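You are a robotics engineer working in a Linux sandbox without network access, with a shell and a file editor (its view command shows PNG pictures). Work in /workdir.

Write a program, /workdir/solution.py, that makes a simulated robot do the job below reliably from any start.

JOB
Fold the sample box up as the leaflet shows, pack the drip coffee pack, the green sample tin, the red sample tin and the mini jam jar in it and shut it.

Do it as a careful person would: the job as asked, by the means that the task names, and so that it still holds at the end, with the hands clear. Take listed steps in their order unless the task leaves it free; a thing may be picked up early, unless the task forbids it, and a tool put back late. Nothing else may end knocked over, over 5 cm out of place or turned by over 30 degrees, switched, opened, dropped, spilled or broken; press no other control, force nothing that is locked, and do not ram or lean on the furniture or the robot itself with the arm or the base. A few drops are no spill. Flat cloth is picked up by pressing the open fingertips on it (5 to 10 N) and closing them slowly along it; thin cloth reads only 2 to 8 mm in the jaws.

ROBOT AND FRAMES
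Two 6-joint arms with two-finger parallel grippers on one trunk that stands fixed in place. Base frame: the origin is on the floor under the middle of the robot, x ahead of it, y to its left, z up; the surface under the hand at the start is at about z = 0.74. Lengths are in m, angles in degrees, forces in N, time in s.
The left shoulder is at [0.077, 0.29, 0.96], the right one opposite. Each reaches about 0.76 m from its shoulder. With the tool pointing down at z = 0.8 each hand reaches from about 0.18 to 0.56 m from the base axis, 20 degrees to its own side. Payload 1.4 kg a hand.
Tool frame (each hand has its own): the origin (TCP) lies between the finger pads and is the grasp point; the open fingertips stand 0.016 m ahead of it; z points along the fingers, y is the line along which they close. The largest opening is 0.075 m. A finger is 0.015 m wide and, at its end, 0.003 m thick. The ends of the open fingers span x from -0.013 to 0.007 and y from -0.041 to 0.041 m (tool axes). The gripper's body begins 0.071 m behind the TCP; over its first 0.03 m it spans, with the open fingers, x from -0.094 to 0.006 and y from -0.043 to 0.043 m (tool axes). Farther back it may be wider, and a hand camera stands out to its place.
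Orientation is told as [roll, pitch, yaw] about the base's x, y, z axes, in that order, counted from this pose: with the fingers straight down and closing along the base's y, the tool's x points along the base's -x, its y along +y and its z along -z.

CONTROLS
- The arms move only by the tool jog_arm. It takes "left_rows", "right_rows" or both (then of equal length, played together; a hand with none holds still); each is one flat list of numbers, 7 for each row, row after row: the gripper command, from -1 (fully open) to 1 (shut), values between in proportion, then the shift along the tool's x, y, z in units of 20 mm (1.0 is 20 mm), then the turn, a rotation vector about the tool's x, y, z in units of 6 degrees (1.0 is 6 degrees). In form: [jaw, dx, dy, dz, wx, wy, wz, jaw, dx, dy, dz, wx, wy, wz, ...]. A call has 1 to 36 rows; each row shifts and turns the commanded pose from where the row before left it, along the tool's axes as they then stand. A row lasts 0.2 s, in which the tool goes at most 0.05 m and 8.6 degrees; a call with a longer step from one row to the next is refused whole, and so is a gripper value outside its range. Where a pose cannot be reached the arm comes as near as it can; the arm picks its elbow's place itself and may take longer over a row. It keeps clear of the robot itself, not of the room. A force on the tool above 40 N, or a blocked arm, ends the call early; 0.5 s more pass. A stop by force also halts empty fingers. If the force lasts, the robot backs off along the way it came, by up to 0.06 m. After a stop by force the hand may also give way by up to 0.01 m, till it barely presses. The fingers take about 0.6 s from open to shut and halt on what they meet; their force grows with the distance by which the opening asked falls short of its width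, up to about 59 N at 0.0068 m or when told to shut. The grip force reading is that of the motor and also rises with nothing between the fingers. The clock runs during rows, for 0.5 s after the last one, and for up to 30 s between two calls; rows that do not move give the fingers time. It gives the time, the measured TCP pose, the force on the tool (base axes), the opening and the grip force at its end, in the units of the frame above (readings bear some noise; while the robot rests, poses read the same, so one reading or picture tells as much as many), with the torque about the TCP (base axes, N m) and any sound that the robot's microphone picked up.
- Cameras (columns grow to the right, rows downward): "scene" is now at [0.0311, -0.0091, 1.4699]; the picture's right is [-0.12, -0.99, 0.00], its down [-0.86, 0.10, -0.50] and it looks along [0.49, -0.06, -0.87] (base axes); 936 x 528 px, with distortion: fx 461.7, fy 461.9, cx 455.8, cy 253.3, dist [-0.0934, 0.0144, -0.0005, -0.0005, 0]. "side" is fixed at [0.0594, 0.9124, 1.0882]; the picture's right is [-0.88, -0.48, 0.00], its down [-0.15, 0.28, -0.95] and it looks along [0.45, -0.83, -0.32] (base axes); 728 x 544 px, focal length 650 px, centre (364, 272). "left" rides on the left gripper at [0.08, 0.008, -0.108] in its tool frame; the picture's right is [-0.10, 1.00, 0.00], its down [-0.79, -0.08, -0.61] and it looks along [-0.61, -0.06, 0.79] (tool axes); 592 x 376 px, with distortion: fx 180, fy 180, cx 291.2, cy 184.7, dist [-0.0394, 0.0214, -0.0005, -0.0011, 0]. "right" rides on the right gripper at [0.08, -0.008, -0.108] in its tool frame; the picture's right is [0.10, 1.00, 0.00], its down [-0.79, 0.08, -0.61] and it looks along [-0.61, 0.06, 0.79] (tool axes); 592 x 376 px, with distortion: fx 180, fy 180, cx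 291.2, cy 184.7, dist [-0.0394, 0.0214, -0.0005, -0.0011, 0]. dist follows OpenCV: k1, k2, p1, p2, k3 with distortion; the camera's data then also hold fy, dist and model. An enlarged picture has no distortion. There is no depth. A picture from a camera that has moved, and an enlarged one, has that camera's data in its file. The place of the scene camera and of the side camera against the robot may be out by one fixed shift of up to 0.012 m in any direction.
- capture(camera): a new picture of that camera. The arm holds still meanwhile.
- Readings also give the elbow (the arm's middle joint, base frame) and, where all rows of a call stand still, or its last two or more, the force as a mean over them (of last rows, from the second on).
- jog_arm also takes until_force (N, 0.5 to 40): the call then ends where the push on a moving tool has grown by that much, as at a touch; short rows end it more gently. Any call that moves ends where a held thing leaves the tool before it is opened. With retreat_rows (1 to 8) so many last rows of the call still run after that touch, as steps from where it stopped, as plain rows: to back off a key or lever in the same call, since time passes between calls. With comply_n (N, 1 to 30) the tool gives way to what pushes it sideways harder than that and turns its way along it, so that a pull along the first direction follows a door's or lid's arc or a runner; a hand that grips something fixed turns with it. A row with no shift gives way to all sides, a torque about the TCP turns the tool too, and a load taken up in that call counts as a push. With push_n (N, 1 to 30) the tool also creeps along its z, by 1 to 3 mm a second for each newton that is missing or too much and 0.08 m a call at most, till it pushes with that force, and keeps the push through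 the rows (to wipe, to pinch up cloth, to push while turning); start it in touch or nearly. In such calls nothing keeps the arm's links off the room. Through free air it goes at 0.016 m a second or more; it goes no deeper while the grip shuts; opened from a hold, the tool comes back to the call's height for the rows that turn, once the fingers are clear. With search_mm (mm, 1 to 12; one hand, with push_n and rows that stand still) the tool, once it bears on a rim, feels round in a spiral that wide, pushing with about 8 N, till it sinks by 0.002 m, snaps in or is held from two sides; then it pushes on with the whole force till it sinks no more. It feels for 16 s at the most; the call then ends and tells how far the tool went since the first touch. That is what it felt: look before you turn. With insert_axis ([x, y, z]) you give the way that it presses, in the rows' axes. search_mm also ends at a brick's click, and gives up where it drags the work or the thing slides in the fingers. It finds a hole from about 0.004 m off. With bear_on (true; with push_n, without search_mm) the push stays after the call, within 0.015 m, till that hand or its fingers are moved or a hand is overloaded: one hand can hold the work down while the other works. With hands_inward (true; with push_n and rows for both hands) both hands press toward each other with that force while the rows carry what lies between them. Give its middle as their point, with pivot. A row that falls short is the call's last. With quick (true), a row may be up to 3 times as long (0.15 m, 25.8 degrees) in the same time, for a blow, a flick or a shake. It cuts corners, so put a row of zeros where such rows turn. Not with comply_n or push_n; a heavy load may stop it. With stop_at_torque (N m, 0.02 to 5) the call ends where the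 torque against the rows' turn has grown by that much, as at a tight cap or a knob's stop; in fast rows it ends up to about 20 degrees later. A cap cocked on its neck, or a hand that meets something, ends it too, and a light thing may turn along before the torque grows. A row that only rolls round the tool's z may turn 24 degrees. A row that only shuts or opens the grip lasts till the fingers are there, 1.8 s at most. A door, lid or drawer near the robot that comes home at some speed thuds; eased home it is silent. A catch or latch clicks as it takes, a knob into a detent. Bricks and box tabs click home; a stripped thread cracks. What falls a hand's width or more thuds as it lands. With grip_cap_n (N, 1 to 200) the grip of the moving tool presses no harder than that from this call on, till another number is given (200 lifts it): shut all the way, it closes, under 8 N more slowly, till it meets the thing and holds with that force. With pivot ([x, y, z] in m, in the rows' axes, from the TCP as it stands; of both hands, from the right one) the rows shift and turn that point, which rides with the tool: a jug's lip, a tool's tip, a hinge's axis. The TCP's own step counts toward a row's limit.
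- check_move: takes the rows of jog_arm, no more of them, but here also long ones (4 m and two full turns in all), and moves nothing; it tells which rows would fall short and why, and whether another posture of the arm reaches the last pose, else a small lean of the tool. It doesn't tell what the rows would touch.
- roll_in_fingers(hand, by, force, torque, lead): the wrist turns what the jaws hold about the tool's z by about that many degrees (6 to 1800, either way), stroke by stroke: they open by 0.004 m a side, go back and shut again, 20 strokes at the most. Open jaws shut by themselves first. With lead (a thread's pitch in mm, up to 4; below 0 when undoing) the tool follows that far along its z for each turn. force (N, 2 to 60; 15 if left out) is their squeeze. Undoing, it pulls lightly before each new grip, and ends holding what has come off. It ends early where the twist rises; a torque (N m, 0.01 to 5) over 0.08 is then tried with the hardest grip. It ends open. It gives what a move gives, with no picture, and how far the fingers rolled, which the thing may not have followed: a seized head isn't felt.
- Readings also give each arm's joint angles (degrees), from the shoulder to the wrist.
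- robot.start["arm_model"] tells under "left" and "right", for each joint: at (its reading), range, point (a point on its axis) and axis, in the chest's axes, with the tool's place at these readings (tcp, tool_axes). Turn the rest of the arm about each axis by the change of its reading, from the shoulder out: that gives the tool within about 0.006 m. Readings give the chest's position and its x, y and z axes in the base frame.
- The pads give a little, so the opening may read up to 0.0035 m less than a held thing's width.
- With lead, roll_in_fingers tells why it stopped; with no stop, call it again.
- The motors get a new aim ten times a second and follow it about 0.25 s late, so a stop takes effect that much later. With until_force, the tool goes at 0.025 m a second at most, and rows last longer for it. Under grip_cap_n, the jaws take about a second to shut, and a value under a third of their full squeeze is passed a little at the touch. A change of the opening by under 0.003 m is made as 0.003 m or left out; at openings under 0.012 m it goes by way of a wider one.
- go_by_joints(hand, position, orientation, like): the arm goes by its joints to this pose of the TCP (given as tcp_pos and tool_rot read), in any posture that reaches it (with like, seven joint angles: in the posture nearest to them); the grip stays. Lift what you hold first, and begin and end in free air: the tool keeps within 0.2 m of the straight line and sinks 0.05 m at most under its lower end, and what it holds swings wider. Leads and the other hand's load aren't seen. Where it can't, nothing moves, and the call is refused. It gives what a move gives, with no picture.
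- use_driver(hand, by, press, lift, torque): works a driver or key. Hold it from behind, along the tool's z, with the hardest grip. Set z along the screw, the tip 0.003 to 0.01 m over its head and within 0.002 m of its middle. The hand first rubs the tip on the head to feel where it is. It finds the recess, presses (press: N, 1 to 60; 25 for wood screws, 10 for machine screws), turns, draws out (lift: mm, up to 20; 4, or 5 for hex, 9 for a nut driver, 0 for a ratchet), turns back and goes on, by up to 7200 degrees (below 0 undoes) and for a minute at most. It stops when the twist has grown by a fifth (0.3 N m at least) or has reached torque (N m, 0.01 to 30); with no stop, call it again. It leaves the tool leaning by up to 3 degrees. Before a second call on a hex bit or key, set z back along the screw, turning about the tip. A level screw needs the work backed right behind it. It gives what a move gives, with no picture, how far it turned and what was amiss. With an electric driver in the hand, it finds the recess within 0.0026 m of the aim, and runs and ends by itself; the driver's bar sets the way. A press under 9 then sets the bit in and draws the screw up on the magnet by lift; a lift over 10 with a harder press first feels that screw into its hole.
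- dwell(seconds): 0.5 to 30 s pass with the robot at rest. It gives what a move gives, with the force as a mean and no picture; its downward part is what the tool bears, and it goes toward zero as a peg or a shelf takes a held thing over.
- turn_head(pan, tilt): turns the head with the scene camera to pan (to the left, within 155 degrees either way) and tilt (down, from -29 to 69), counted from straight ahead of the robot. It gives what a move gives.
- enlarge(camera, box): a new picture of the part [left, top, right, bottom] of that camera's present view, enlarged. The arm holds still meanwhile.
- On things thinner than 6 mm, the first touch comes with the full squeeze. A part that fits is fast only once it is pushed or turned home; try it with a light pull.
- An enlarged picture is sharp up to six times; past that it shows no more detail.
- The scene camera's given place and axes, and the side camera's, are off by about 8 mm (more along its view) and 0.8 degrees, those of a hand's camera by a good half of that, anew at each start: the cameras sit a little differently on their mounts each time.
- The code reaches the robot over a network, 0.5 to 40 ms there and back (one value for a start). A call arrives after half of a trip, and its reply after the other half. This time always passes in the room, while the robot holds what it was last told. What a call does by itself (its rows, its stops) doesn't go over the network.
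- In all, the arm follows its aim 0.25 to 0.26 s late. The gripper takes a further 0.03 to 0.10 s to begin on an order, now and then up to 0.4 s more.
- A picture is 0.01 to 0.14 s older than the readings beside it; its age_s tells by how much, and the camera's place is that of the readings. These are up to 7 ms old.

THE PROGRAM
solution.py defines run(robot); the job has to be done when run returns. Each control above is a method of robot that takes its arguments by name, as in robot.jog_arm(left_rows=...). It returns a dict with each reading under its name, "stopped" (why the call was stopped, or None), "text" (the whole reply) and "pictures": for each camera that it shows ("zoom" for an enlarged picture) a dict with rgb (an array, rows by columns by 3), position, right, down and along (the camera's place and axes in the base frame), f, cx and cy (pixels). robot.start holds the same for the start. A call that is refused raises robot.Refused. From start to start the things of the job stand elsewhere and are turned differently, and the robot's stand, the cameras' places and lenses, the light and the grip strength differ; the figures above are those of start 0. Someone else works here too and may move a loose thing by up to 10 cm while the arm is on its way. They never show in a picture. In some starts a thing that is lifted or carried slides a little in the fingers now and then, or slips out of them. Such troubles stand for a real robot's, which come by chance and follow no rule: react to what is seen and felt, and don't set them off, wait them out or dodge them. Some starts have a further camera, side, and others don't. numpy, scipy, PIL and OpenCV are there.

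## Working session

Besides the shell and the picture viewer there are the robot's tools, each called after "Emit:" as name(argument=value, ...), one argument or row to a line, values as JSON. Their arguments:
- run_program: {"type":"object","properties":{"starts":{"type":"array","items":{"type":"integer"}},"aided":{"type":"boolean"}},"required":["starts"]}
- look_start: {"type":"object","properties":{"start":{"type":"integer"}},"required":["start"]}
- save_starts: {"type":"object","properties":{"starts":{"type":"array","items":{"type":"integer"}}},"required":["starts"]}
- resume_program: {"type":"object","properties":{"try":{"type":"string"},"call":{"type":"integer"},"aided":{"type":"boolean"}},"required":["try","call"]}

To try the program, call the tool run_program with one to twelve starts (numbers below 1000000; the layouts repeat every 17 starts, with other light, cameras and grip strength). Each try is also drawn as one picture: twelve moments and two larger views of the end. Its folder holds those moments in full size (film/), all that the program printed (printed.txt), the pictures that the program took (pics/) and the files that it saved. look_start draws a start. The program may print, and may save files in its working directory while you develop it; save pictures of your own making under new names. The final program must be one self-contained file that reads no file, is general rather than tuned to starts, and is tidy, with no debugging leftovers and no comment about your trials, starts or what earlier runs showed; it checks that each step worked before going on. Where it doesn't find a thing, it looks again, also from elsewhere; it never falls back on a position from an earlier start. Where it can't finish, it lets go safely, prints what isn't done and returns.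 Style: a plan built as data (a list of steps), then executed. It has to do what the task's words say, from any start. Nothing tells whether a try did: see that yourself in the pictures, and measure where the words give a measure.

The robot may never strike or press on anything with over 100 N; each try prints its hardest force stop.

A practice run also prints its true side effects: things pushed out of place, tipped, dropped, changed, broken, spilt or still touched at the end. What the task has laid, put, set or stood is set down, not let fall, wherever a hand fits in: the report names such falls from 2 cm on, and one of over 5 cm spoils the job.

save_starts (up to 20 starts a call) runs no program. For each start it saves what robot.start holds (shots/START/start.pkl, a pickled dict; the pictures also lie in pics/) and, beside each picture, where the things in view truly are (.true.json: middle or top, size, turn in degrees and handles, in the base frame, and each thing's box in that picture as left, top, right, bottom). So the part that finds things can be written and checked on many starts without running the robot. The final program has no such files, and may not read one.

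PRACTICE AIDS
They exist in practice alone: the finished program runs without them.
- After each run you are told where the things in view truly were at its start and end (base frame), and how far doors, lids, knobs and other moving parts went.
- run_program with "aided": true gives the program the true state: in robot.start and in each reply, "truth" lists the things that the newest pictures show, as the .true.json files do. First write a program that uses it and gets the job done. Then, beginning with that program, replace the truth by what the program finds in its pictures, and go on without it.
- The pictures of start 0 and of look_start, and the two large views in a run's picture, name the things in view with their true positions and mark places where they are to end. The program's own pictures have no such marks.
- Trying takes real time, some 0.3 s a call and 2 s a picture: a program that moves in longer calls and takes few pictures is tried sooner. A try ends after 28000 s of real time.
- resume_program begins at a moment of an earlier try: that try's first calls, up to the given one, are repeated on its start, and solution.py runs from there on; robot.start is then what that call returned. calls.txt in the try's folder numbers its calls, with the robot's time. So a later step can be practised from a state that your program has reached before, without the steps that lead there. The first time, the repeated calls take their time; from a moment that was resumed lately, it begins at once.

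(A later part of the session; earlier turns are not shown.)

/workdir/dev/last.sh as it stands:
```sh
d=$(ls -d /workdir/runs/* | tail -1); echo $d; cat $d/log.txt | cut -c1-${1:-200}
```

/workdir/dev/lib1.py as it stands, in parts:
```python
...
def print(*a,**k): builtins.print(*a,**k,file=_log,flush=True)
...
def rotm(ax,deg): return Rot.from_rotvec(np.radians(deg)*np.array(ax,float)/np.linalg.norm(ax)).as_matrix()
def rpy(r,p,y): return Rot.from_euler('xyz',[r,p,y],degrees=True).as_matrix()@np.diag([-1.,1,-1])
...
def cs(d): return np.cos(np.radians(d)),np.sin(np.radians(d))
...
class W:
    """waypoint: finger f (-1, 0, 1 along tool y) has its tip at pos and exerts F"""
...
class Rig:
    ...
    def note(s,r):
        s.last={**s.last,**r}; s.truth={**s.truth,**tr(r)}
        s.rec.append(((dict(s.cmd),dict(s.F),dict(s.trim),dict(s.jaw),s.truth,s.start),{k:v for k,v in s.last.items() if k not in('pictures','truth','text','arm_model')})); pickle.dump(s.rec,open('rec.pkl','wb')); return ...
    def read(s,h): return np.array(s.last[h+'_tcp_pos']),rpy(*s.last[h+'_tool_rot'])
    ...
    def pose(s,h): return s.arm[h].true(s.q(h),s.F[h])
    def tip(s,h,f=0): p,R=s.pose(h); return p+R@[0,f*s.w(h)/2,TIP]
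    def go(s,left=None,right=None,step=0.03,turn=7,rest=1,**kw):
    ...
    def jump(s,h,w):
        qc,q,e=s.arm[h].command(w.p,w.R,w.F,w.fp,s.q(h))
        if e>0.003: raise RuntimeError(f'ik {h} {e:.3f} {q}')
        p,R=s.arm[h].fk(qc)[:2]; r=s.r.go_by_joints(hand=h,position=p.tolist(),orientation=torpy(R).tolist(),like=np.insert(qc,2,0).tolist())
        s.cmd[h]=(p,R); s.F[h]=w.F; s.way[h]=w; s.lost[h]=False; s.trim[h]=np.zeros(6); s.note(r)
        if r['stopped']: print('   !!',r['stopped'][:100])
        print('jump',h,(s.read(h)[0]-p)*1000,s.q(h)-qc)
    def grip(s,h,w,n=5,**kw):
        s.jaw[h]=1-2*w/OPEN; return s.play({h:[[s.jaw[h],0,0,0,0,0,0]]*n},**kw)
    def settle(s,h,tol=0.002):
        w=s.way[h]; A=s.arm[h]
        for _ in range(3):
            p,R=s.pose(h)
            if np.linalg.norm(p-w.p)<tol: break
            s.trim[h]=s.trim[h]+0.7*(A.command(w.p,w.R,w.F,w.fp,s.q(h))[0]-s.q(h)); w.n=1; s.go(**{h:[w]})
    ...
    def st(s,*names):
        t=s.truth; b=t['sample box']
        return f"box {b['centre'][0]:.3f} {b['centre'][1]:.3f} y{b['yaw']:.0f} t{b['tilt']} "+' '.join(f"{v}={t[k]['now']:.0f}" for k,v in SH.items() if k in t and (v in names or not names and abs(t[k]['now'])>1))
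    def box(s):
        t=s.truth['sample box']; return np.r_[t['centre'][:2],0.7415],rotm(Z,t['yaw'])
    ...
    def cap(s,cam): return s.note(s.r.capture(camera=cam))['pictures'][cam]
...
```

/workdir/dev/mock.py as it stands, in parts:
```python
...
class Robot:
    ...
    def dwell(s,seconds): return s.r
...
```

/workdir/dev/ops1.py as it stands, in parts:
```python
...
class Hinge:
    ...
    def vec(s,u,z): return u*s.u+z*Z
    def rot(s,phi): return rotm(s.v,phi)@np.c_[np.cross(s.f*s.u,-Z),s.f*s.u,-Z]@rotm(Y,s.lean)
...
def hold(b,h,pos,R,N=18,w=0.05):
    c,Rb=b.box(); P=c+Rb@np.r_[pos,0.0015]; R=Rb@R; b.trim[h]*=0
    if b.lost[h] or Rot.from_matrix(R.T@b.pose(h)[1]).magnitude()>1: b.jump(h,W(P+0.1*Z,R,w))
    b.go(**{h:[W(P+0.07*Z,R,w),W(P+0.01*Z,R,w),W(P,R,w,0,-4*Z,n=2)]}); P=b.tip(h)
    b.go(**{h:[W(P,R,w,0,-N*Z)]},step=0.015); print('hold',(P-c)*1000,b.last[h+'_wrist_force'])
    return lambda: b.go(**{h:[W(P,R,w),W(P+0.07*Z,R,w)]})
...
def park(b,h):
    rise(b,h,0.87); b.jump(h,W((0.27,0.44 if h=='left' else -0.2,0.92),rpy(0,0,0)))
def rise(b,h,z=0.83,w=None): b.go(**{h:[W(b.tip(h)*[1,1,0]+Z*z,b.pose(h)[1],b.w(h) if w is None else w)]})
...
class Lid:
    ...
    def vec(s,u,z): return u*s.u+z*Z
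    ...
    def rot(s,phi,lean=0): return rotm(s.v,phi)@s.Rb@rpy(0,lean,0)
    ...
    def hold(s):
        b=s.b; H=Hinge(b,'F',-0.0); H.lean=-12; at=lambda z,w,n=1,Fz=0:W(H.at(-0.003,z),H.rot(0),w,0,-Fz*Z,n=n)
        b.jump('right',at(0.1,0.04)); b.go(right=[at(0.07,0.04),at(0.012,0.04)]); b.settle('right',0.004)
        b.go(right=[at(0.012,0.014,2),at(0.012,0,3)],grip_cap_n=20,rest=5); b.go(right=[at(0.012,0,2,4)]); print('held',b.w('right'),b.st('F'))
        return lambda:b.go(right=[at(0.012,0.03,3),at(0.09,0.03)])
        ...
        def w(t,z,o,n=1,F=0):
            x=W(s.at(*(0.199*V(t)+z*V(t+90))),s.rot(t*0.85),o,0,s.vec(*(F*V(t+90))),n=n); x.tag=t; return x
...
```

Emit:
resume_program(
  try="070_start12",
  call=286,
  aided=true,
)

```text
start 12: the program ran to its end; ended at 569 s after 45 calls; force stops 0; side effects: sb box front is still touched; sb box inner is still touched; picture: runs/071_start12/film.png
truly, at the start (base frame, m): sample box middle [0.353, 0.104, 0.741], turned 1.0 degrees; drip coffee pack middle [0.291, -0.306, 0.754], turned -16.0 degrees; sample box inside top [0.353, 0.105, 0.743], turned 1.0 degrees; sample tin middle [0.35, -0.15, 0.754], turned 6.0 degrees; sample tin middle [0.428, -0.322, 0.754], turned -27.0 degrees; mini jam jar middle [0.236, -0.138, 0.757], turned -81.0 degrees; sample box left front ear middle [0.244, -0.004, 0.741], turned to -0.0 degrees (shut 90.0, open 0.0); sample box left side middle [0.242, 0.101, 0.741], turned to 0.0 degrees (shut 90.0, open 0.0); sample box front wall middle [0.356, -0.001, 0.741], turned to -0.0 degrees (shut 90.0, open 0.0); sample box wall top middle [0.356, -0.029, 0.741], turned to -0.0 degrees (shut 90.0, open 0.0); sample box inner wall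 middle [0.357, -0.057, 0.741], turned to -0.0 degrees (shut 90.0, open 0.0); sample box left back ear middle [0.24, 0.205, 0.741], turned to 0.0 degrees (shut 90.0, open 0.0); sample box back wall middle [0.351, 0.208, 0.741], turned to -0.0 degrees (shut 90.0, open 0.0); sample box right front ear middle [0.467, 0.001, 0.741], turned to -0.0 degrees (shut 90.0, open 0.0); sample box right side middle [0.465, 0.106, 0.741], turned to 0.0 degrees (shut 90.0, open 0.0); sample box right back ear middle [0.463, 0.21, 0.741], turned to 0.0 degrees (shut 90.0, open 0.0)
truly, at the end (base frame, m): sample box middle [0.435, 0.101, 0.742], turned 4.0 degrees; drip coffee pack middle [0.291, -0.306, 0.754], turned -16.0 degrees; sample box inside top [0.435, 0.102, 0.744], turned 4.0 degrees; sample tin middle [0.35, -0.15, 0.754], turned 6.0 degrees; sample tin middle [0.428, -0.322, 0.754], turned -27.0 degrees; mini jam jar middle [0.236, -0.138, 0.757], turned -81.0 degrees; sample box front wall middle [0.441, 0.021, 0.767], turned to 89.6 degrees (shut 90.0, open 0.0); sample box inner wall middle [0.441, 0.028, 0.768], turned to 99.7 degrees (shut 90.0, open 0.0); sample box wall top middle [0.441, 0.024, 0.792], turned to 80.8 degrees (shut 90.0, open 0.0); sample box left front ear middle [0.383, 0.02, 0.767], turned to 89.6 degrees (shut 90.0, open 0.0); sample box left side middle [0.348, 0.094, 0.768], turned to 88.9 degrees (shut 90.0, open 0.0); sample box right side middle [0.522, 0.107, 0.768], turned to 88.8 degrees (shut 90.0, open 0.0); sample box lid flap middle [0.414, 0.374, 0.792], turned to 77.2 degrees (shut 90.0, open 0.0); sample box lid middle [0.42, 0.302, 0.756], turned to 13.8 degrees (shut 90.0, open 0.0); sample box left lid wing middle [0.338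, 0.295, 0.776], turned to 90.6 degrees (shut 90.0, open 0.0); sample box right lid wing middle [0.504, 0.307, 0.776], turned to 83.2 degrees (shut 90.0, open 0.0)
truly, parts that move: sample box left front ear turns from 90 (shut) to 0 (open) degrees: -0 at the start, -0 to 90 on the way, 89.6 at the end; sample box left side turns from 90 (shut) to 0 (open) degrees: 0 at the start, 0 to 88.9 on the way, 88.9 at the end; sample box front wall turns from 90 (shut) to 0 (open) degrees: -0 at the start, -0 to 90.5 on the way, 89.6 at the end; sample box wall top turns from 90 (shut) to 0 (open) degrees: -0 at the start, -0 to 81.5 on the way, 80.8 at the end; sample box inner wall turns from 90 (shut) to 0 (open) degrees: -0 at the start, -0 to 103.1 on the way, 99.7 at the end; sample box left back ear turns from 90 (shut) to 0 (open) degrees: 0 at the start, 0 to 66.4 on the way, 66.2 at the end; sample box back wall turns from 90 (shut) to 0 (open) degrees: -0 at the start, -0.1 to -0 on the way, -0 at the end; sample box right front ear turns from 90 (shut) to 0 (open) degrees: -0 at the start, -0 to -0 on the way, -0 at the end
```

```bash
cd /workdir; sh dev/last.sh 190 | grep -v "^jump" | head -70
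```

```text
/workdir/runs/071_start12
resumed /workdir/runs/070_start12/rec.pkl (0.0, 92)
drag box 0.379 0.163 y11 t0 F=90
drag box 0.423 0.121 y11 t0 F=90
drag box 0.435 0.100 y6 t0 F=90
dragged box 0.434 0.101 y5 t0 F=90
510 LW press 28 [-24.8   2.4] [49.9 -0.1] 27 74.8 0.0 box 0.434 0.101 y5 t0 LW=1
516 shut 69 [-23.6   2.3] [43.1 -0.6] 25 66.8 9.5 box 0.433 0.101 y5 t0 LW=1
   !! stopped in row 12 (left hand): the held thing left the tool; the commanded pose is now the measured 
520 roll 67 58 [-15.4   9.8] [22.7 43.1] 1 50.6 0.0 box 0.435 0.100 y4 t0 LW=30
522 off [-19.7   7.1] [55.2 10.9] -1 75.0 0.2 box 0.435 0.100 y4 t0 LW=30
527 LW press 33 [-26.1   0.7] [48.7  3.3] 24 74.8 0.1 box 0.435 0.100 y4 t0 LW=30
529 shut 65 [-24.2   0.6] [43.6  2.5] 24 67.8 10.3 box 0.435 0.100 y4 t0 LW=30
532 roll 101 42 [-25.8   6. ] [ 1.8 28.4] 22 35.6 0.0 box 0.435 0.100 y4 t0 LW=110
534 close 19 [-24.6   5.9] [-15.7  13.3] 23 11.6 0.1 box 0.435 0.100 y4 t0 LW=155
539 held [-24.5   6. ] [-15.7  13.3] 23 11.4 0.0 box 0.435 0.100 y4 t0 LW=155
542 off [-24.6  12.1] [50.  17.6] 0 74.8 0.1 box 0.435 0.100 y4 t0 LW=91
box 0.435 0.100 y4 t0 L=89 R=89 LFe=90 RFe=90 LBe=66 RBe=60 F=90 T=80 I=99 Fl=89 LW=91 RW=83
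held 0.0086 box 0.435 0.099 y4 t0 F=90
560 pinched [200.  17.] [197.  17.] [-1. -1.] 2 0.435 0.099 y4 t0 L=89 R=89 LBe=66 RBe=60 B=-0 Lid=0 Fl=89 LW=91 RW=83
562 8 [196.  41.] [194.  41.] [ 0. -5.] 2 0.435 0.099 y4 t0 L=89 R=89 LBe=66 RBe=60 B=-0 Lid=4 Fl=88 LW=91 RW=83
562 15 [190.  65.] [188.  64.] [ 1. -4.] 2 0.435 0.099 y4 t0 L=89 R=89 LBe=66 RBe=60 B=-0 Lid=9 Fl=86 LW=91 RW=83
563 22 [181.  87.] [179.  86.] [ 2. -5.] 2 0.436 0.100 y4 t1 L=89 R=89 LBe=66 RBe=60 B=-0 Lid=16 Fl=85 LW=91 RW=83
564 29 [170. 108.] [168. 107.] [ 4. -5.] 2 0.435 0.100 y4 t2 L=89 R=89 LBe=66 RBe=60 B=-0 Lid=24 Fl=82 LW=91 RW=83
564 36 [152. 129.] [150. 128.] [ 1. -4.] 2 0.435 0.100 y4 t2 L=89 R=89 LBe=66 RBe=60 B=-0 Lid=34 Fl=77 LW=91 RW=83
565 43 [134. 145.] [132. 144.] [ 0. -4.] 2 0.435 0.101 y4 t2 L=89 R=89 LBe=66 RBe=60 B=-0 Lid=43 Fl=73 LW=91 RW=83
566 50 [112. 159.] [111. 157.] [-3. -6.] 2 0.435 0.101 y4 t2 L=89 R=89 LBe=66 RBe=60 B=-0 Lid=52 Fl=70 LW=91 RW=83
568 off [150. 182.] [105. 160.] [ 1. -6.] 50 0.435 0.101 y4 t1 L=89 R=89 LBe=66 RBe=60 B=-0 Lid=14 Fl=77 LW=91 RW=83
```

```bash
cd /workdir; cat >> dev/ops1.py <<'E'
def set_ear(b,name,hold=5):
    c,Rb=b.box(); s=1 if name[0]=='R' else -1; h='left'
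    o=c+Rb@[s*0.0865,0.076,0]; u=Rb@Y; n=Rb@[-s,0,0]; R=Rb@rpy(0,0,90); f=np.sign(R[:,1]@n)
    def at(U,N,w,FU=0,z=0.014,n_=1,jaw=None): return W(o+U*u+N*n+z*Z,R,w,f,FU*u,n=n_,jaw=jaw)
    def rep(tag): print(f'{b.last["time_s"]:.0f}',tag,1000*np.array([u,n,Z])@(b.tip(h,f)-o),round(b.w(h)*1000),b.last[h+'_grasp_force'],b.st(name,name[0]))
    b.trim[h]*=0
    if b.lost[h] or Rot.from_matrix(R.T@b.pose(h)[1]).magnitude()>1: b.jump(h,at(0.036,0.03,0.05,z=0.11))
    b.go(**{h:[at(0.036,0.03,0.05,z=0.09),at(0.036,0.03,0.05)]}); b.settle(h,0.004); rep('near'); b.trim[h]*=0
    b.go(**{h:[at(0.01,0.03,0.05,-2),at(-0.02,0.03,0.05,-2.5)]},step=0.02); rep('swept')
    b.go(**{h:[at(-0.02,0.028,0.034,-2,n_=2),at(-0.02,0.016,0.018,-1,n_=3,jaw=0.9)]},grip_cap_n=10,rest=4); rep('pinched')
    b.note(b.r.dwell(seconds=hold)); rep('held')
    b.go(**{h:[at(-0.02,0.03,0.05,n_=3),at(0.02,0.03,0.05),at(0.022,0.03,0.05,z=0.09)]}); rep('off'); b.cap(h); rep('off')
E
cat > /tmp/body.py <<'E'
def run(robot):
    b=Rig(robot,'/workdir/runs/021_start12/cal.pkl')
    rise(b,'left',0.93)
    set_ear(b,'RBe'); set_ear(b,'LBe',12); rise(b,'left',0.9)
    park(b,'left'); b.cap('scene'); b.cap('side'); print(b.st())
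E
cat dev/lib1.py dev/ops1.py /tmp/body.py > solution.py; tail -2 runs/071_start12/calls.txt
```

```text
330 568.5 s jog_arm
331 568.5 s capture
```

Emit:
resume_program(
  try="071_start12",
  call=331,
  aided=true,
)

```text
start 12: the program ran to its end; ended at 608 s after 21 calls; force stops 0; side effects: sb box front is still touched; sb box inner is still touched; picture: runs/072_start12/film.png
truly, at the start (base frame, m): sample box middle [0.353, 0.104, 0.741], turned 1.0 degrees; drip coffee pack middle [0.291, -0.306, 0.754], turned -16.0 degrees; sample box inside top [0.353, 0.105, 0.743], turned 1.0 degrees; sample tin middle [0.35, -0.15, 0.754], turned 6.0 degrees; sample tin middle [0.428, -0.322, 0.754], turned -27.0 degrees; mini jam jar middle [0.236, -0.138, 0.757], turned -81.0 degrees; sample box left front ear middle [0.244, -0.004, 0.741], turned to -0.0 degrees (shut 90.0, open 0.0); sample box left side middle [0.242, 0.101, 0.741], turned to 0.0 degrees (shut 90.0, open 0.0); sample box front wall middle [0.356, -0.001, 0.741], turned to -0.0 degrees (shut 90.0, open 0.0); sample box wall top middle [0.356, -0.029, 0.741], turned to -0.0 degrees (shut 90.0, open 0.0); sample box inner wall middle [0.357, -0.057, 0.741], turned to -0.0 degrees (shut 90.0, open 0.0); sample box left back ear middle [0.24, 0.205, 0.741], turned to 0.0 degrees (shut 90.0, open 0.0); sample box back wall middle [0.351, 0.208, 0.741], turned to -0.0 degrees (shut 90.0, open 0.0); sample box right front ear middle [0.467, 0.001, 0.741], turned to -0.0 degrees (shut 90.0, open 0.0); sample box right side middle [0.465, 0.106, 0.741], turned to 0.0 degrees (shut 90.0, open 0.0); sample box right back ear middle [0.463, 0.21, 0.741], turned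 to 0.0 degrees (shut 90.0, open 0.0)
truly, at the end (base frame, m): sample box middle [0.438, 0.099, 0.742], turned 3.0 degrees; drip coffee pack middle [0.291, -0.306, 0.754], turned -16.0 degrees; sample box inside top [0.438, 0.101, 0.743], turned 3.0 degrees; sample tin middle [0.35, -0.15, 0.754], turned 6.0 degrees; sample tin middle [0.428, -0.322, 0.754], turned -27.0 degrees; mini jam jar middle [0.236, -0.138, 0.757], turned -81.0 degrees; sample box front wall middle [0.442, 0.02, 0.767], turned to 89.7 degrees (shut 90.0, open 0.0); sample box inner wall middle [0.442, 0.027, 0.768], turned to 99.7 degrees (shut 90.0, open 0.0); sample box wall top middle [0.442, 0.023, 0.792], turned to 80.8 degrees (shut 90.0, open 0.0); sample box left front ear middle [0.385, 0.02, 0.767], turned to 89.6 degrees (shut 90.0, open 0.0); sample box left side middle [0.352, 0.095, 0.767], turned to 90.0 degrees (shut 90.0, open 0.0); sample box right side middle [0.525, 0.104, 0.767], turned to 88.8 degrees (shut 90.0, open 0.0); sample box left back ear middle [0.375, 0.165, 0.767], turned to 103.1 degrees (shut 90.0, open 0.0); sample box right back ear middle [0.495, 0.19, 0.768], turned to 64.9 degrees (shut 90.0, open 0.0); sample box back wall middle [0.433, 0.203, 0.742], turned to -0.7 degrees (shut 90.0, open 0.0); sample box lid flap middle [0.424, 0.372, 0.797], turned to 77.2 degrees (shut 90.0, open 0.0)
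truly, parts that move: sample box left front ear turns from 90 (shut) to 0 (open) degrees: -0 at the start, -0 to 89.6 on the way, 89.6 at the end; sample box left side turns from 90 (shut) to 0 (open) degrees: 0 at the start, 0 to 90 on the way, 90 at the end; sample box front wall turns from 90 (shut) to 0 (open) degrees: -0 at the start, -0 to 90.5 on the way, 89.7 at the end; sample box wall top turns from 90 (shut) to 0 (open) degrees: -0 at the start, -0 to 81.5 on the way, 80.8 at the end; sample box inner wall turns from 90 (shut) to 0 (open) degrees: -0 at the start, -0 to 99.8 on the way, 99.7 at the end; sample box left back ear turns from 90 (shut) to 0 (open) degrees: 0 at the start, 0 to 172 on the way, 103.1 at the end; sample box back wall turns from 90 (shut) to 0 (open) degrees: -0 at the start, -2.7 to -0 on the way, -0.7 at the end; sample box right front ear turns from 90 (shut) to 0 (open) degrees: -0 at the start, -0 to -0 on the way, -0 at the end
```

```bash
cd /workdir; sh dev/last.sh 190 | grep -v "^jump" | head -70
```

```text
/workdir/runs/072_start12
resumed /workdir/runs/071_start12/rec.pkl (0.0, 44)
573 near [35.6 32.  13. ] 50 0.1 box 0.435 0.100 y4 t1 R=89 RBe=61
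   !! row 3 (row 3: the arm would meet the other arm; short by 0.015 m and 0.0 degrees)
574 swept [ 0.9 31.5 15.8] 50 0.1 box 0.435 0.100 y4 t1 R=89 RBe=99
   !! row 1 (row 1: the arm would meet the other arm; short by 0.018 m and 0.0 degrees)
576 pinched [ 0.2 23.9 16.2] 34 0.1 box 0.435 0.100 y4 t1 R=89 RBe=102
581 held [ 0.2 24.  15.9] 34 0.0 box 0.435 0.100 y4 t1 R=89 RBe=102
   !! row 1 (row 1: the arm would meet the other arm; short by 0.007 m and 1.0 degrees)
582 off [-0.1 30.6 17. ] 50 0.1 box 0.435 0.100 y4 t1 R=89 RBe=100
582 off [-0.1 30.6 17. ] 50 0.1 box 0.435 0.100 y4 t1 R=89 RBe=100
585 near [37.1 31.2 16.2] 50 0.0 box 0.435 0.100 y4 t0 L=89 LBe=66
587 swept [-25.5  30.2  15.7] 50 0.1 box 0.435 0.100 y4 t0 L=89 LBe=138
589 pinched [-25.5  18.   14.7] 18 0.5 box 0.437 0.100 y4 t0 L=89 LBe=155
602 held [-24.1   9.7  14.2] 6 27.6 box 0.438 0.099 y3 t0 L=90 LBe=172
604 off [22.6 27.3 88.3] 50 0.1 box 0.438 0.099 y3 t0 L=90 LBe=103
604 off [22.6 27.3 88.3] 50 0.1 box 0.438 0.099 y3 t0 L=90 LBe=103
box 0.438 0.099 y3 t0 L=90 R=89 LFe=90 RFe=90 LBe=103 RBe=65 F=90 T=81 I=100 Lid=14 Fl=77 LW=90 RW=83
```

```bash
cd /workdir; python3 - <<'E'
s=open('dev/ops1.py').read()
s=s.replace("R=Rb@rpy(0,0,90); f=np.sign(R[:,1]@n)\n    def at(U,N,w","R=Rb@rotm(X,-16)@rpy(0,0,90); f=np.sign(R[:,1]@n)\n    def at(U,N,w")
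s=s.replace("at(-0.02,0.016,0.018,-1,n_=3,jaw=0.9)]},grip_cap_n=10,rest=4)","at(-0.02,0.012,0.014,-1,n_=3)]},grip_cap_n=10,rest=4)")
s+='''
def push_lid(s,B0,L0):
    b=s.b; h='left'; V=lambda d:np.array(cs(d))
    def w(B,L,r,psi,F=1.5,gap=0,o=0.0):
        x=W(s.at(*(0.0505*V(B)+r*V(B+L)-(0.003+gap)*V(B+L+90))),s.rot(psi,-10),o,-1,s.vec(*(F*V(B+L+90)))); x.tag=f'{B},{L}'; return x
    return w
'''
open('dev/ops1.py','w').write(s)
E
cat > /tmp/body.py <<'E'
def run(robot):
    b=Rig(robot,'/workdir/runs/021_start12/cal.pkl')
    b.lost['left']=True
    set_ear(b,'RBe'); rise(b,'left',0.9)
    s=Lid(b); h='left'; V=lambda d:np.array(cs(d))
    def w(t,z,o,n=1,F=0):
        x=W(s.at(*(0.199*V(t)+z*V(t+90))),s.rot(t),o,0,s.vec(*(F*V(t+90))),n=n); x.tag=t; return x
    b.jump(h,w(10,0.09,0.05)); b.go(left=[w(10,0.06,0.05),w(10,0.018,0.05)]); b.settle(h,0.004)
    b.go(left=[w(10,0.018,0.012,2),w(10,0.018,0,3)],grip_cap_n=12,rest=5); s.rep('pinched')
    for t in np.arange(18,67,8): b.go(left=[w(t,0.018,0,F=1.2)],rest=0); b.cap('side'); s.rep(t)
    b.go(left=[w(t,0.018,0.05,3),w(t-8,0.03,0.05),w(t-18,0.06,0.05),w(t-20,0.09,0.05)]); s.rep('off')
    park(b,'left'); b.cap('scene'); b.cap('side'); print(b.st())
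E
cat dev/lib1.py dev/ops1.py /tmp/body.py > solution.py; tail -2 runs/072_start12/calls.txt
```

```text
351 608.0 s capture
352 608.0 s capture
```

Emit:
resume_program(
  try="072_start12",
  call=352,
  aided=true,
)

```text
start 12: the program crashed; ended at 636 s after 20 calls; force stops 0; side effects: sb box front is still touched; sb box inner is still touched; sb box flap is still touched; picture: runs/073_start12/film.png
truly, at the start (base frame, m): sample box middle [0.353, 0.104, 0.741], turned 1.0 degrees; drip coffee pack middle [0.291, -0.306, 0.754], turned -16.0 degrees; sample box inside top [0.353, 0.105, 0.743], turned 1.0 degrees; sample tin middle [0.35, -0.15, 0.754], turned 6.0 degrees; sample tin middle [0.428, -0.322, 0.754], turned -27.0 degrees; mini jam jar middle [0.236, -0.138, 0.757], turned -81.0 degrees; sample box left front ear middle [0.244, -0.004, 0.741], turned to -0.0 degrees (shut 90.0, open 0.0); sample box left side middle [0.242, 0.101, 0.741], turned to 0.0 degrees (shut 90.0, open 0.0); sample box front wall middle [0.356, -0.001, 0.741], turned to -0.0 degrees (shut 90.0, open 0.0); sample box wall top middle [0.356, -0.029, 0.741], turned to -0.0 degrees (shut 90.0, open 0.0); sample box inner wall middle [0.357, -0.057, 0.741], turned to -0.0 degrees (shut 90.0, open 0.0); sample box left back ear middle [0.24, 0.205, 0.741], turned to 0.0 degrees (shut 90.0, open 0.0); sample box back wall middle [0.351, 0.208, 0.741], turned to -0.0 degrees (shut 90.0, open 0.0); sample box right front ear middle [0.467, 0.001, 0.741], turned to -0.0 degrees (shut 90.0, open 0.0); sample box right side middle [0.465, 0.106, 0.741], turned to 0.0 degrees (shut 90.0, open 0.0); sample box right back ear middle [0.463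, 0.21, 0.741], turned to 0.0 degrees (shut 90.0, open 0.0)
truly, at the end (base frame, m): sample box middle [0.438, 0.099, 0.743], turned 3.0 degrees; drip coffee pack middle [0.291, -0.306, 0.754], turned -16.0 degrees; sample box inside top [0.438, 0.101, 0.745], turned 3.0 degrees; sample tin middle [0.35, -0.15, 0.754], turned 6.0 degrees; sample tin middle [0.428, -0.322, 0.754], turned -27.0 degrees; mini jam jar middle [0.236, -0.138, 0.757], turned -81.0 degrees; sample box front wall middle [0.442, 0.02, 0.767], turned to 90.4 degrees (shut 90.0, open 0.0); sample box inner wall middle [0.442, 0.026, 0.768], turned to 99.4 degrees (shut 90.0, open 0.0); sample box lid flap middle [0.426, 0.307, 0.885], turned to 79.8 degrees (shut 90.0, open 0.0); sample box wall top middle [0.442, 0.023, 0.792], turned to 81.1 degrees (shut 90.0, open 0.0); sample box left front ear middle [0.385, 0.02, 0.767], turned to 89.9 degrees (shut 90.0, open 0.0); sample box right front ear middle [0.5, 0.026, 0.767], turned to 89.9 degrees (shut 90.0, open 0.0); sample box lid middle [0.428, 0.274, 0.813], turned to 38.7 degrees (shut 90.0, open 0.0); sample box left side middle [0.351, 0.094, 0.768], turned to 90.0 degrees (shut 90.0, open 0.0); sample box left lid wing middle [0.347, 0.257, 0.827], turned to 90.5 degrees (shut 90.0, open 0.0); sample box right lid wing middle [0.513, 0.266, 0.827], turned to 83.2 degrees (shut 90.0, open 0.0)
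truly, parts that move: sample box left front ear turns from 90 (shut) to 0 (open) degrees: -0 at the start, -0 to 89.9 on the way, 89.9 at the end; sample box left side turns from 90 (shut) to 0 (open) degrees: 0 at the start, 0 to 90 on the way, 90 at the end; sample box front wall turns from 90 (shut) to 0 (open) degrees: -0 at the start, -0 to 90.4 on the way, 90.4 at the end; sample box wall top turns from 90 (shut) to 0 (open) degrees: -0 at the start, -0 to 81.1 on the way, 81.1 at the end; sample box inner wall turns from 90 (shut) to 0 (open) degrees: -0 at the start, -0 to 99.7 on the way, 99.4 at the end; sample box left back ear turns from 90 (shut) to 0 (open) degrees: 0 at the start, 0 to 172 on the way, 103.1 at the end; sample box back wall turns from 90 (shut) to 0 (open) degrees: -0 at the start, -2.7 to -0 on the way, -0.7 at the end; sample box right front ear turns from 90 (shut) to 0 (open) degrees: -0 at the start, -0 to 89.9 on the way, 89.9 at the end
Traceback (most recent call last):
  File "solution.py", line 320, in run
    for t in np.arange(18,67,8): b.go(left=[w(t,0.018,0,F=1.2)],rest=0); b.cap('side'); s.rep(t)
                                 ~~~~^^^^^^^^^^^^^^^^^^^^^^^^^^^^^^^^^^
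  File "solution.py", line 84, in go
    if e>0.003: raise RuntimeError(f'ik {h} {i} {e:.3f} {q[h]}')
                ^^^^^^^^^^^^^^^^^^^^^^^^^^^^^^^^^^^^^^^^^^^^^^^^
RuntimeError: ik left 0 0.011 [ 19.4  48.   66.2  88.  135.1  32.7]
```

```bash
cd /workdir; sh dev/last.sh 190 | grep -v "^jump" | head -70
```

```text
/workdir/runs/073_start12
resumed /workdir/runs/072_start12/rec.pkl (0.10000000000002274, 19)
612 near [36.4 29.1 14.7] 50 0.1 box 0.438 0.099 y3 t0 R=89 RBe=65
   !! row 4 (row 4: the arm would meet the other arm; short by 0.006 m and 0.0 degrees)
613 swept [-20.6  30.5  17.3] 50 0.0 box 0.438 0.099 y3 t0 R=89 RBe=131
   !! row 1 (row 1: the arm would meet the other arm; short by 0.006 m and 0.0 degrees)
614 pinched [-22.6  23.3  17.7] 35 0.3 box 0.438 0.099 y3 t0 R=89 RBe=140
620 held [-23.3  23.6  17.7] 35 0.2 box 0.438 0.099 y3 t0 R=89 RBe=140
622 off [18.1 30.3 87.4] 50 0.0 box 0.438 0.099 y3 t0 R=89 RBe=82
622 off [18.1 30.3 87.4] 50 0.0 box 0.438 0.099 y3 t0 R=89 RBe=82
632 pinched [195.  52.] [192.  52.] [0. 0.] 3 0.438 0.099 y3 t0 L=90 R=89 LBe=103 RBe=82 B=-1 Lid=13 Fl=87 LW=90 RW=83
633 18 [185.  75.] [182.  74.] [-1. -4.] 3 0.438 0.099 y3 t0 L=90 R=89 LBe=103 RBe=82 B=-1 Lid=21 Fl=85 LW=90 RW=83
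634 26 [171. 101.] [169. 100.] [-1. -3.] 3 0.438 0.099 y3 t0 L=90 R=89 LBe=103 RBe=82 B=-1 Lid=27 Fl=84 LW=90 RW=83
634 34 [154. 125.] [152. 124.] [-2. -2.] 3 0.438 0.099 y3 t1 L=90 R=89 LBe=103 RBe=82 B=-1 Lid=33 Fl=81 LW=90 RW=83
636 42 [134. 145.] [132. 144.] [-3. -3.] 3 0.438 0.099 y3 t1 L=90 R=89 LBe=103 RBe=82 B=-1 Lid=39 Fl=80 LW=90 RW=83
```

```bash
cd /workdir; cat >> dev/ops1.py <<'E'
def pack(b,p,yaw,width,goal,gyaw,cap,h='right',lean=-20):
    c,Rb=b.box(); R=rpy(0,lean,yaw); R1=Rb@rpy(0,lean,gyaw); z=0.751; back=lambda R:(R[:,2]*[1,1,0])*0.008
    P=np.r_[p[:2],z]+back(R); G=c+Rb@np.r_[goal,0]; G=np.r_[G[:2],z+0.003]+back(R1); o=min(OPEN,width+0.025)
    b.jump(h,W(P+0.1*Z,R,o)); b.go(**{h:[W(P+0.05*Z,R,o)]}); b.settle(h,0.003); b.go(**{h:[W(P,R,o)]}); b.settle(h,0.003)
    b.go(**{h:[W(P,R,width,n=3,jaw=1)]},grip_cap_n=cap,rest=6); print('grip',b.w(h),b.last[h+'_grasp_force'],(b.tip(h)-P)*1000); b.trim[h]*=0
    b.go(**{h:[W(P+0.11*Z,R,width,jaw=1),W(G+0.11*Z,R1,width,jaw=1),W(G+0.06*Z,R1,width,jaw=1)]}); b.settle(h,0.002)
    b.go(**{h:[W(G+0.01*Z,R1,width,jaw=1)]},step=0.015); b.settle(h,0.002)
    b.go(**{h:[W(G,R1,width,0,-4*Z,jaw=1,n=3)]}); print('down',(b.tip(h)-G)*1000,b.w(h))
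    b.go(**{h:[W(G,R1,width+0.007,n=4),W(G+0.02*Z,R1,width+0.007,n=3),W(G+0.1*Z,R1,width+0.007)]},step=0.02); b.cap(h)
E
cat > /tmp/body.py <<'E'
def run(robot):
    b=Rig(robot,'/workdir/runs/021_start12/cal.pkl')
    b.grip('right',0.03); rise(b,'right',0.84); b.lost['right']=True
    rel=hold(b,'right',(0,-0.045),rpy(0,-20,90),w=0.04,N=12)
    b.lost['left']=True
    set_ear(b,'RBe'); park(b,'left'); rel(); b.cap('scene')
    pack(b,(0.35,-0.15),60,0.052,(0.04,0.033),90,15)
    pack(b,(0.291,-0.306),-16,0.05,(-0.034,0.035),0,8)
    pack(b,(0.428,-0.322),30,0.052,(-0.036,-0.022),90,15)
    pack(b,(0.236,-0.138),60,0.043,(0.036,-0.022),90,15)
    park(b,'right'); b.cap('scene'); b.cap('side'); print(b.st())
E
cat dev/lib1.py dev/ops1.py /tmp/body.py > solution.py
```

```text
(no output)
```

Emit:
resume_program(
  try="072_start12",
  call=352,
  aided=true,
)

```text
start 12: the program crashed; ended at 643 s after 20 calls; force stops 0; side effects: sb green is still touched; picture: runs/074_start12/film.png
truly, at the start (base frame, m): sample box middle [0.353, 0.104, 0.741], turned 1.0 degrees; drip coffee pack middle [0.291, -0.306, 0.754], turned -16.0 degrees; sample box inside top [0.353, 0.105, 0.743], turned 1.0 degrees; sample tin middle [0.35, -0.15, 0.754], turned 6.0 degrees; sample tin middle [0.428, -0.322, 0.754], turned -27.0 degrees; mini jam jar middle [0.236, -0.138, 0.757], turned -81.0 degrees; sample box left front ear middle [0.244, -0.004, 0.741], turned to -0.0 degrees (shut 90.0, open 0.0); sample box left side middle [0.242, 0.101, 0.741], turned to 0.0 degrees (shut 90.0, open 0.0); sample box front wall middle [0.356, -0.001, 0.741], turned to -0.0 degrees (shut 90.0, open 0.0); sample box wall top middle [0.356, -0.029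, 0.741], turned to -0.0 degrees (shut 90.0, open 0.0); sample box inner wall middle [0.357, -0.057, 0.741], turned to -0.0 degrees (shut 90.0, open 0.0); sample box left back ear middle [0.24, 0.205, 0.741], turned to 0.0 degrees (shut 90.0, open 0.0); sample box back wall middle [0.351, 0.208, 0.741], turned to -0.0 degrees (shut 90.0, open 0.0); sample box right front ear middle [0.467, 0.001, 0.741], turned to -0.0 degrees (shut 90.0, open 0.0); sample box right side middle [0.465, 0.106, 0.741], turned to 0.0 degrees (shut 90.0, open 0.0); sample box right back ear middle [0.463, 0.21, 0.741], turned to 0.0 degrees (shut 90.0, open 0.0)
truly, at the end (base frame, m): sample box middle [0.437, 0.097, 0.742], turned 3.0 degrees; drip coffee pack middle [0.291, -0.306, 0.754], turned -16.0 degrees; sample box inside top [0.437, 0.099, 0.743], turned 3.0 degrees; sample tin middle [0.35, -0.15, 0.755], turned 6.0 degrees; sample tin middle [0.428, -0.322, 0.754], turned -27.0 degrees; mini jam jar middle [0.236, -0.138, 0.757], turned -81.0 degrees; sample box front wall middle [0.442, 0.018, 0.767], turned to 89.5 degrees (shut 90.0, open 0.0); sample box wall top middle [0.442, 0.021, 0.792], turned to 80.3 degrees (shut 90.0, open 0.0); sample box inner wall middle [0.441, 0.025, 0.768], turned to 98.8 degrees (shut 90.0, open 0.0); sample box lid flap middle [0.422, 0.369, 0.797], turned to 77.2 degrees (shut 90.0, open 0.0); sample box left lid wing middle [0.344, 0.292, 0.778], turned to 90.5 degrees (shut 90.0, open 0.0); sample box left side middle [0.351, 0.092, 0.767], turned to 90.0 degrees (shut 90.0, open 0.0); sample box lid middle [0.426, 0.298, 0.759], turned to 13.7 degrees (shut 90.0, open 0.0); sample box right side middle [0.524, 0.102, 0.767], turned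 to 88.9 degrees (shut 90.0, open 0.0); sample box left back ear middle [0.374, 0.163, 0.767], turned to 103.1 degrees (shut 90.0, open 0.0); sample box right lid wing middle [0.51, 0.301, 0.778], turned to 83.0 degrees (shut 90.0, open 0.0)
truly, parts that move: sample box left front ear turns from 90 (shut) to 0 (open) degrees: -0 at the start, -0 to 89.6 on the way, 89.6 at the end; sample box left side turns from 90 (shut) to 0 (open) degrees: 0 at the start, 0 to 90 on the way, 90 at the end; sample box front wall turns from 90 (shut) to 0 (open) degrees: -0 at the start, -0 to 89.7 on the way, 89.5 at the end; sample box wall top turns from 90 (shut) to 0 (open) degrees: -0 at the start, -0 to 80.8 on the way, 80.3 at the end; sample box inner wall turns from 90 (shut) to 0 (open) degrees: -0 at the start, -0 to 99.7 on the way, 98.8 at the end; sample box left back ear turns from 90 (shut) to 0 (open) degrees: 0 at the start, 0 to 103.1 on the way, 103.1 at the end; sample box back wall turns from 90 (shut) to 0 (open) degrees: -0 at the start, -0.7 to -0 on the way, -0 at the end; sample box right front ear turns from 90 (shut) to 0 (open) degrees: -0 at the start, -0 to -0 on the way, -0 at the end
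Traceback (most recent call last):
  File "solution.py", line 326, in run
    pack(b,(0.35,-0.15),60,0.052,(0.04,0.033),90,15)
    ~~~~^^^^^^^^^^^^^^^^^^^^^^^^^^^^^^^^^^^^^^^^^^^^
  File "solution.py", line 316, in pack
    b.go(**{h:[W(P+0.11*Z,R,width,jaw=1),W(G+0.11*Z,R1,width,jaw=1),W(G+0.06*Z,R1,width,jaw=1)]}); b.settle(h,0.002)
    ~~~~^^^^^^^^^^^^^^^^^^^^^^^^^^^^^^^^^^^^^^^^^^^^^^^^^^^^^^^^^^^^^^^^^^^^^^^^^^^^^^^^^^^^^^^^^
  File "solution.py", line 84, in go
    if e>0.003: raise RuntimeError(f'ik {h} {i} {e:.3f} {q[h]}')
                ^^^^^^^^^^^^^^^^^^^^^^^^^^^^^^^^^^^^^^^^^^^^^^^^
RuntimeError: ik right 1 0.047 [ 45.4  67.   27.   71.5  75.4 -45.7]
```

```bash
cd /workdir; sh dev/last.sh 190 | grep -v "^jump" | head -70
```

```text
/workdir/runs/074_start12
resumed /workdir/runs/073_start12/rec.pkl (0.0, 0)
hold [  1.8 -47.7   5. ] [3.7, 3.3, 12.3]
619 near [36.6 27.5 16.9] 50 0.1 box 0.438 0.098 y3 t0 R=89 RBe=65
621 swept [-25.4  30.3  19.3] 50 0.1 box 0.438 0.098 y3 t0 R=89 RBe=136
623 pinched [-24.5  15.3  15.7] 18 0.4 box 0.438 0.098 y3 t0 R=89 RBe=154
629 held [-23.   10.1  16. ] 12 0.8 box 0.437 0.097 y3 t0 R=89 RBe=163
631 off [23.1 31.  86.1] 50 0.0 box 0.437 0.097 y3 t0 R=89 RBe=95
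631 off [23.1 31.  86.1] 50 0.0 box 0.437 0.097 y3 t0 R=89 RBe=95
grip 0.0512 14.7 [ 0.4 -0.4 -0.6]
```

```bash
cd /workdir; cat >> dev/ops1.py <<'E'
def carry(b,goal,yaw,h='right'):
    for k in range(2):
        c,Rb=b.box(); P=b.tip(h); R=b.pose(h)[1]; Q=rotm(Z,yaw)@Rb.T
        b.go(**{h:[W(np.r_[goal,0.7415]+Q@(P-c),Q@R,0,0,-2*Z,n=6)]},step=0.015,turn=3); print('carry',b.st('F'))
E
cat > /tmp/body.py <<'E'
def run(robot):
    b=Rig(robot,'/workdir/runs/021_start12/cal.pkl')
    carry(b,(0.385,0.06),-18)
    b.grip('right',0.03); rise(b,'right',0.84); b.lost['right']=True
    rel=hold(b,'right',(0,-0.045),rpy(0,-20,90),w=0.04,N=12)
    b.lost['left']=True
    set_ear(b,'RBe'); park(b,'left'); rel(); b.cap('scene')
    pack(b,(0.35,-0.15),60,0.052,(0.04,0.033),90,15)
    pack(b,(0.291,-0.306),-16,0.05,(-0.034,0.035),0,8)
    pack(b,(0.428,-0.322),30,0.052,(-0.036,-0.022),90,15)
    pack(b,(0.236,-0.138),60,0.043,(0.036,-0.022),90,15)
    park(b,'right'); b.cap('scene'); b.cap('side'); print(b.st())
E
sed -i 's/W(P+0.11\*Z,R,width,jaw=1),W(G+0.11\*Z,R1/W(P+0.085*Z,R,width,jaw=1),W(G+0.08*Z,R1/; s/W(G+0.1\*Z,R1,width+0.007)/W(G+0.07*Z,R1,width+0.007)/; s/b.jump(h,W(P+0.1\*Z,R,o))/b.jump(h,W(P+0.08*Z,R,o))/' dev/ops1.py
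cat dev/lib1.py dev/ops1.py /tmp/body.py > solution.py
```

```text
(no output)
```

Emit:
resume_program(
  try="072_start12",
  call=352,
  aided=true,
)

```text
start 12: the program ran to its end; ended at 721 s after 77 calls; force stops 0; side effects: none; picture: runs/075_start12/film.png
truly, at the start (base frame, m): sample box middle [0.353, 0.104, 0.741], turned 1.0 degrees; drip coffee pack middle [0.291, -0.306, 0.754], turned -16.0 degrees; sample box inside top [0.353, 0.105, 0.743], turned 1.0 degrees; sample tin middle [0.35, -0.15, 0.754], turned 6.0 degrees; sample tin middle [0.428, -0.322, 0.754], turned -27.0 degrees; mini jam jar middle [0.236, -0.138, 0.757], turned -81.0 degrees; sample box left front ear middle [0.244, -0.004, 0.741], turned to -0.0 degrees (shut 90.0, open 0.0); sample box left side middle [0.242, 0.101, 0.741], turned to 0.0 degrees (shut 90.0, open 0.0); sample box front wall middle [0.356, -0.001, 0.741], turned to -0.0 degrees (shut 90.0, open 0.0); sample box wall top middle [0.356, -0.029, 0.741], turned to -0.0 degrees (shut 90.0, open 0.0); sample box inner wall middle [0.357, -0.057, 0.741], turned to -0.0 degrees (shut 90.0, open 0.0); sample box left back ear middle [0.24, 0.205, 0.741], turned to 0.0 degrees (shut 90.0, open 0.0); sample box back wall middle [0.351, 0.208, 0.741], turned to -0.0 degrees (shut 90.0, open 0.0); sample box right front ear middle [0.467, 0.001, 0.741], turned to -0.0 degrees (shut 90.0, open 0.0); sample box right side middle [0.465, 0.106, 0.741], turned to 0.0 degrees (shut 90.0, open 0.0); sample box right back ear middle [0.463, 0.21, 0.741], turned to 0.0 degrees (shut 90.0, open 0.0)
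truly, at the end (base frame, m): sample box middle [0.391, 0.065, 0.741], turned -19.0 degrees; drip coffee pack middle [0.291, -0.306, 0.754], turned -16.0 degrees; sample box inside top [0.392, 0.067, 0.743], turned -19.0 degrees; sample tin middle [0.434, 0.077, 0.758], turned 17.0 degrees; sample tin middle [0.347, 0.053, 0.758], turned 14.0 degrees; mini jam jar middle [0.236, -0.138, 0.757], turned -81.0 degrees; sample box left lid wing middle [0.377, 0.28, 0.78], turned to 90.5 degrees (shut 90.0, open 0.0); sample box wall top middle [0.367, -0.007, 0.792], turned to 80.3 degrees (shut 90.0, open 0.0); sample box front wall middle [0.366, -0.01, 0.767], turned to 89.5 degrees (shut 90.0, open 0.0); sample box lid flap middle [0.478, 0.322, 0.801], turned to 77.2 degrees (shut 90.0, open 0.0); sample box inner wall middle [0.368, -0.003, 0.768], turned to 98.7 degrees (shut 90.0, open 0.0); sample box lid middle [0.456, 0.256, 0.761], turned to 15.1 degrees (shut 90.0, open 0.0); sample box left side middle [0.309, 0.093, 0.767], turned to 89.9 degrees (shut 90.0, open 0.0); sample box left back ear middle [0.357, 0.15, 0.767], turned to 102.9 degrees (shut 90.0, open 0.0); sample box right side middle [0.474, 0.038, 0.767], turned to 88.8 degrees (shut 90.0, open 0.0); sample box back wall middle [0.425, 0.164, 0.741], turned to -0.0 degrees (shut 90.0, open 0.0)
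truly, parts that move: sample box left front ear turns from 90 (shut) to 0 (open) degrees: -0 at the start, -0 to 89.6 on the way, 89.6 at the end; sample box left side turns from 90 (shut) to 0 (open) degrees: 0 at the start, 0 to 90 on the way, 89.9 at the end; sample box front wall turns from 90 (shut) to 0 (open) degrees: -0 at the start, -0 to 89.7 on the way, 89.5 at the end; sample box wall top turns from 90 (shut) to 0 (open) degrees: -0 at the start, -0 to 80.8 on the way, 80.3 at the end; sample box inner wall turns from 90 (shut) to 0 (open) degrees: -0 at the start, -0 to 99.7 on the way, 98.7 at the end; sample box left back ear turns from 90 (shut) to 0 (open) degrees: 0 at the start, 0 to 103.1 on the way, 102.9 at the end; sample box back wall turns from 90 (shut) to 0 (open) degrees: -0 at the start, -1.3 to -0 on the way, -0 at the end; sample box right front ear turns from 90 (shut) to 0 (open) degrees: -0 at the start, -0 to -0 on the way, -0 at the end
```

```bash
cd /workdir; sh dev/last.sh 190 | grep -v "^jump" | head -70
```

```text
/workdir/runs/075_start12
resumed /workdir/runs/074_start12/rec.pkl (0.0, 0)
carry box 0.390 0.061 y-18 t0 F=90
carry box 0.388 0.060 y-18 t0 F=90
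hold [-15.6 -46.7   5.5] [2.0, 2.4, 11.6]
623 near [36.3 29.3 16.2] 50 0.2 box 0.388 0.058 y-18 t0 R=89 RBe=65
625 swept [-26.8  32.1  13.4] 50 0.1 box 0.388 0.058 y-18 t0 R=89 RBe=136
627 pinched [-25.8  12.1  15.5] 15 0.9 box 0.387 0.058 y-18 t0 R=89 RBe=160
633 held [-25.8  10.5  14.3] 13 0.5 box 0.387 0.058 y-18 t0 R=89 RBe=163
635 off [21.1 32.7 85.7] 50 0.2 box 0.387 0.058 y-18 t0 R=89 RBe=94
635 off [21.1 32.7 85.7] 50 0.2 box 0.387 0.058 y-18 t0 R=89 RBe=94
grip 0.051 14.7 [-1.4  0.4 -2.2]
down [-2.4 -3.9 -0.5] 0.051
   !! row 2 (row 2: the arm would meet the robot's body; short by 0.021 m and 0.0 degrees)
   !! row 1 (row 1: the arm would meet the robot's body; short by 0.019 m and 0.0 degrees)
   !! row 1 (row 1: the arm would meet the robot's body; short by 0.027 m and 0.0 degrees)
   !! row 1 (row 1: the arm would meet the robot's body; short by 0.022 m and 0.0 degrees)
   !! row 1 (row 1: the arm would meet the robot's body; short by 0.022 m and 0.0 degrees)
grip 0.0576 0.1 [-1.   0.1 20.6]
down [-4.2 -5.  -5.3] 0.0
grip 0.0512 13.9 [-1.9 -0.9 -0.1]
down [-2.6 -2.2  3.1] 0.0512
   !! row 2 (row 2: the arm would meet the robot's body; short by 0.024 m and 0.0 degrees)
   !! row 1 (row 1: the arm would meet the robot's body; short by 0.021 m and 0.0 degrees)
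   !! row 1 (row 1: the arm would meet the robot's body; short by 0.029 m and 0.0 degrees)
   !! row 1 (row 1: the arm would meet the robot's body; short by 0.025 m and 0.0 degrees)
   !! row 1 (row 1: the arm would meet the robot's body; short by 0.024 m and 0.0 degrees)
grip 0.051 0.1 [ 0.3  0.8 23.8]
down [-5.9 -5.4 -6.4] 0.0
box 0.391 0.065 y-19 t0 L=90 R=89 LFe=90 RFe=90 LBe=103 RBe=94 F=90 T=80 I=99 Lid=15 Fl=77 LW=90 RW=83
```

```bash
cd /workdir; cat > /tmp/body.py <<'E'
def run(robot):
    b=Rig(robot); h='right'; out=[]
    b.jump('left',W((0.27,0.44,0.92),rpy(0,0,0)))
    for y in (-0.32,-0.15,0.0):
      for lean in (-30,-15,0,15):
        for yaw in (-60,0,60,100):
          for z in (0.75,0.71):
            R1=rpy(0,lean,yaw); p,R=b.cmd[h]; rows=[]; P=[]
            for x,zz in [(0.40,0.85)]+[(x,z) for x in np.arange(0.40,0.15,-0.02)]:
                w=W((x,y,zz),R1); rows+=[-1,*(R.T@(w.p-p)/0.02),*(np.degrees(Rot.from_matrix(R.T@R1).as_rotvec())/6)]; p,R=w.p,R1; P.append((x,y,zz))
            t=robot.check_move(right_rows=[float(v) for v in rows])['text']; out.append((lean,yaw,P,t))
    pickle.dump(out,open('chk.pkl','wb'))
E
cat dev/lib1.py dev/ops1.py /tmp/body.py > solution.py
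```

```text
(no output)
```

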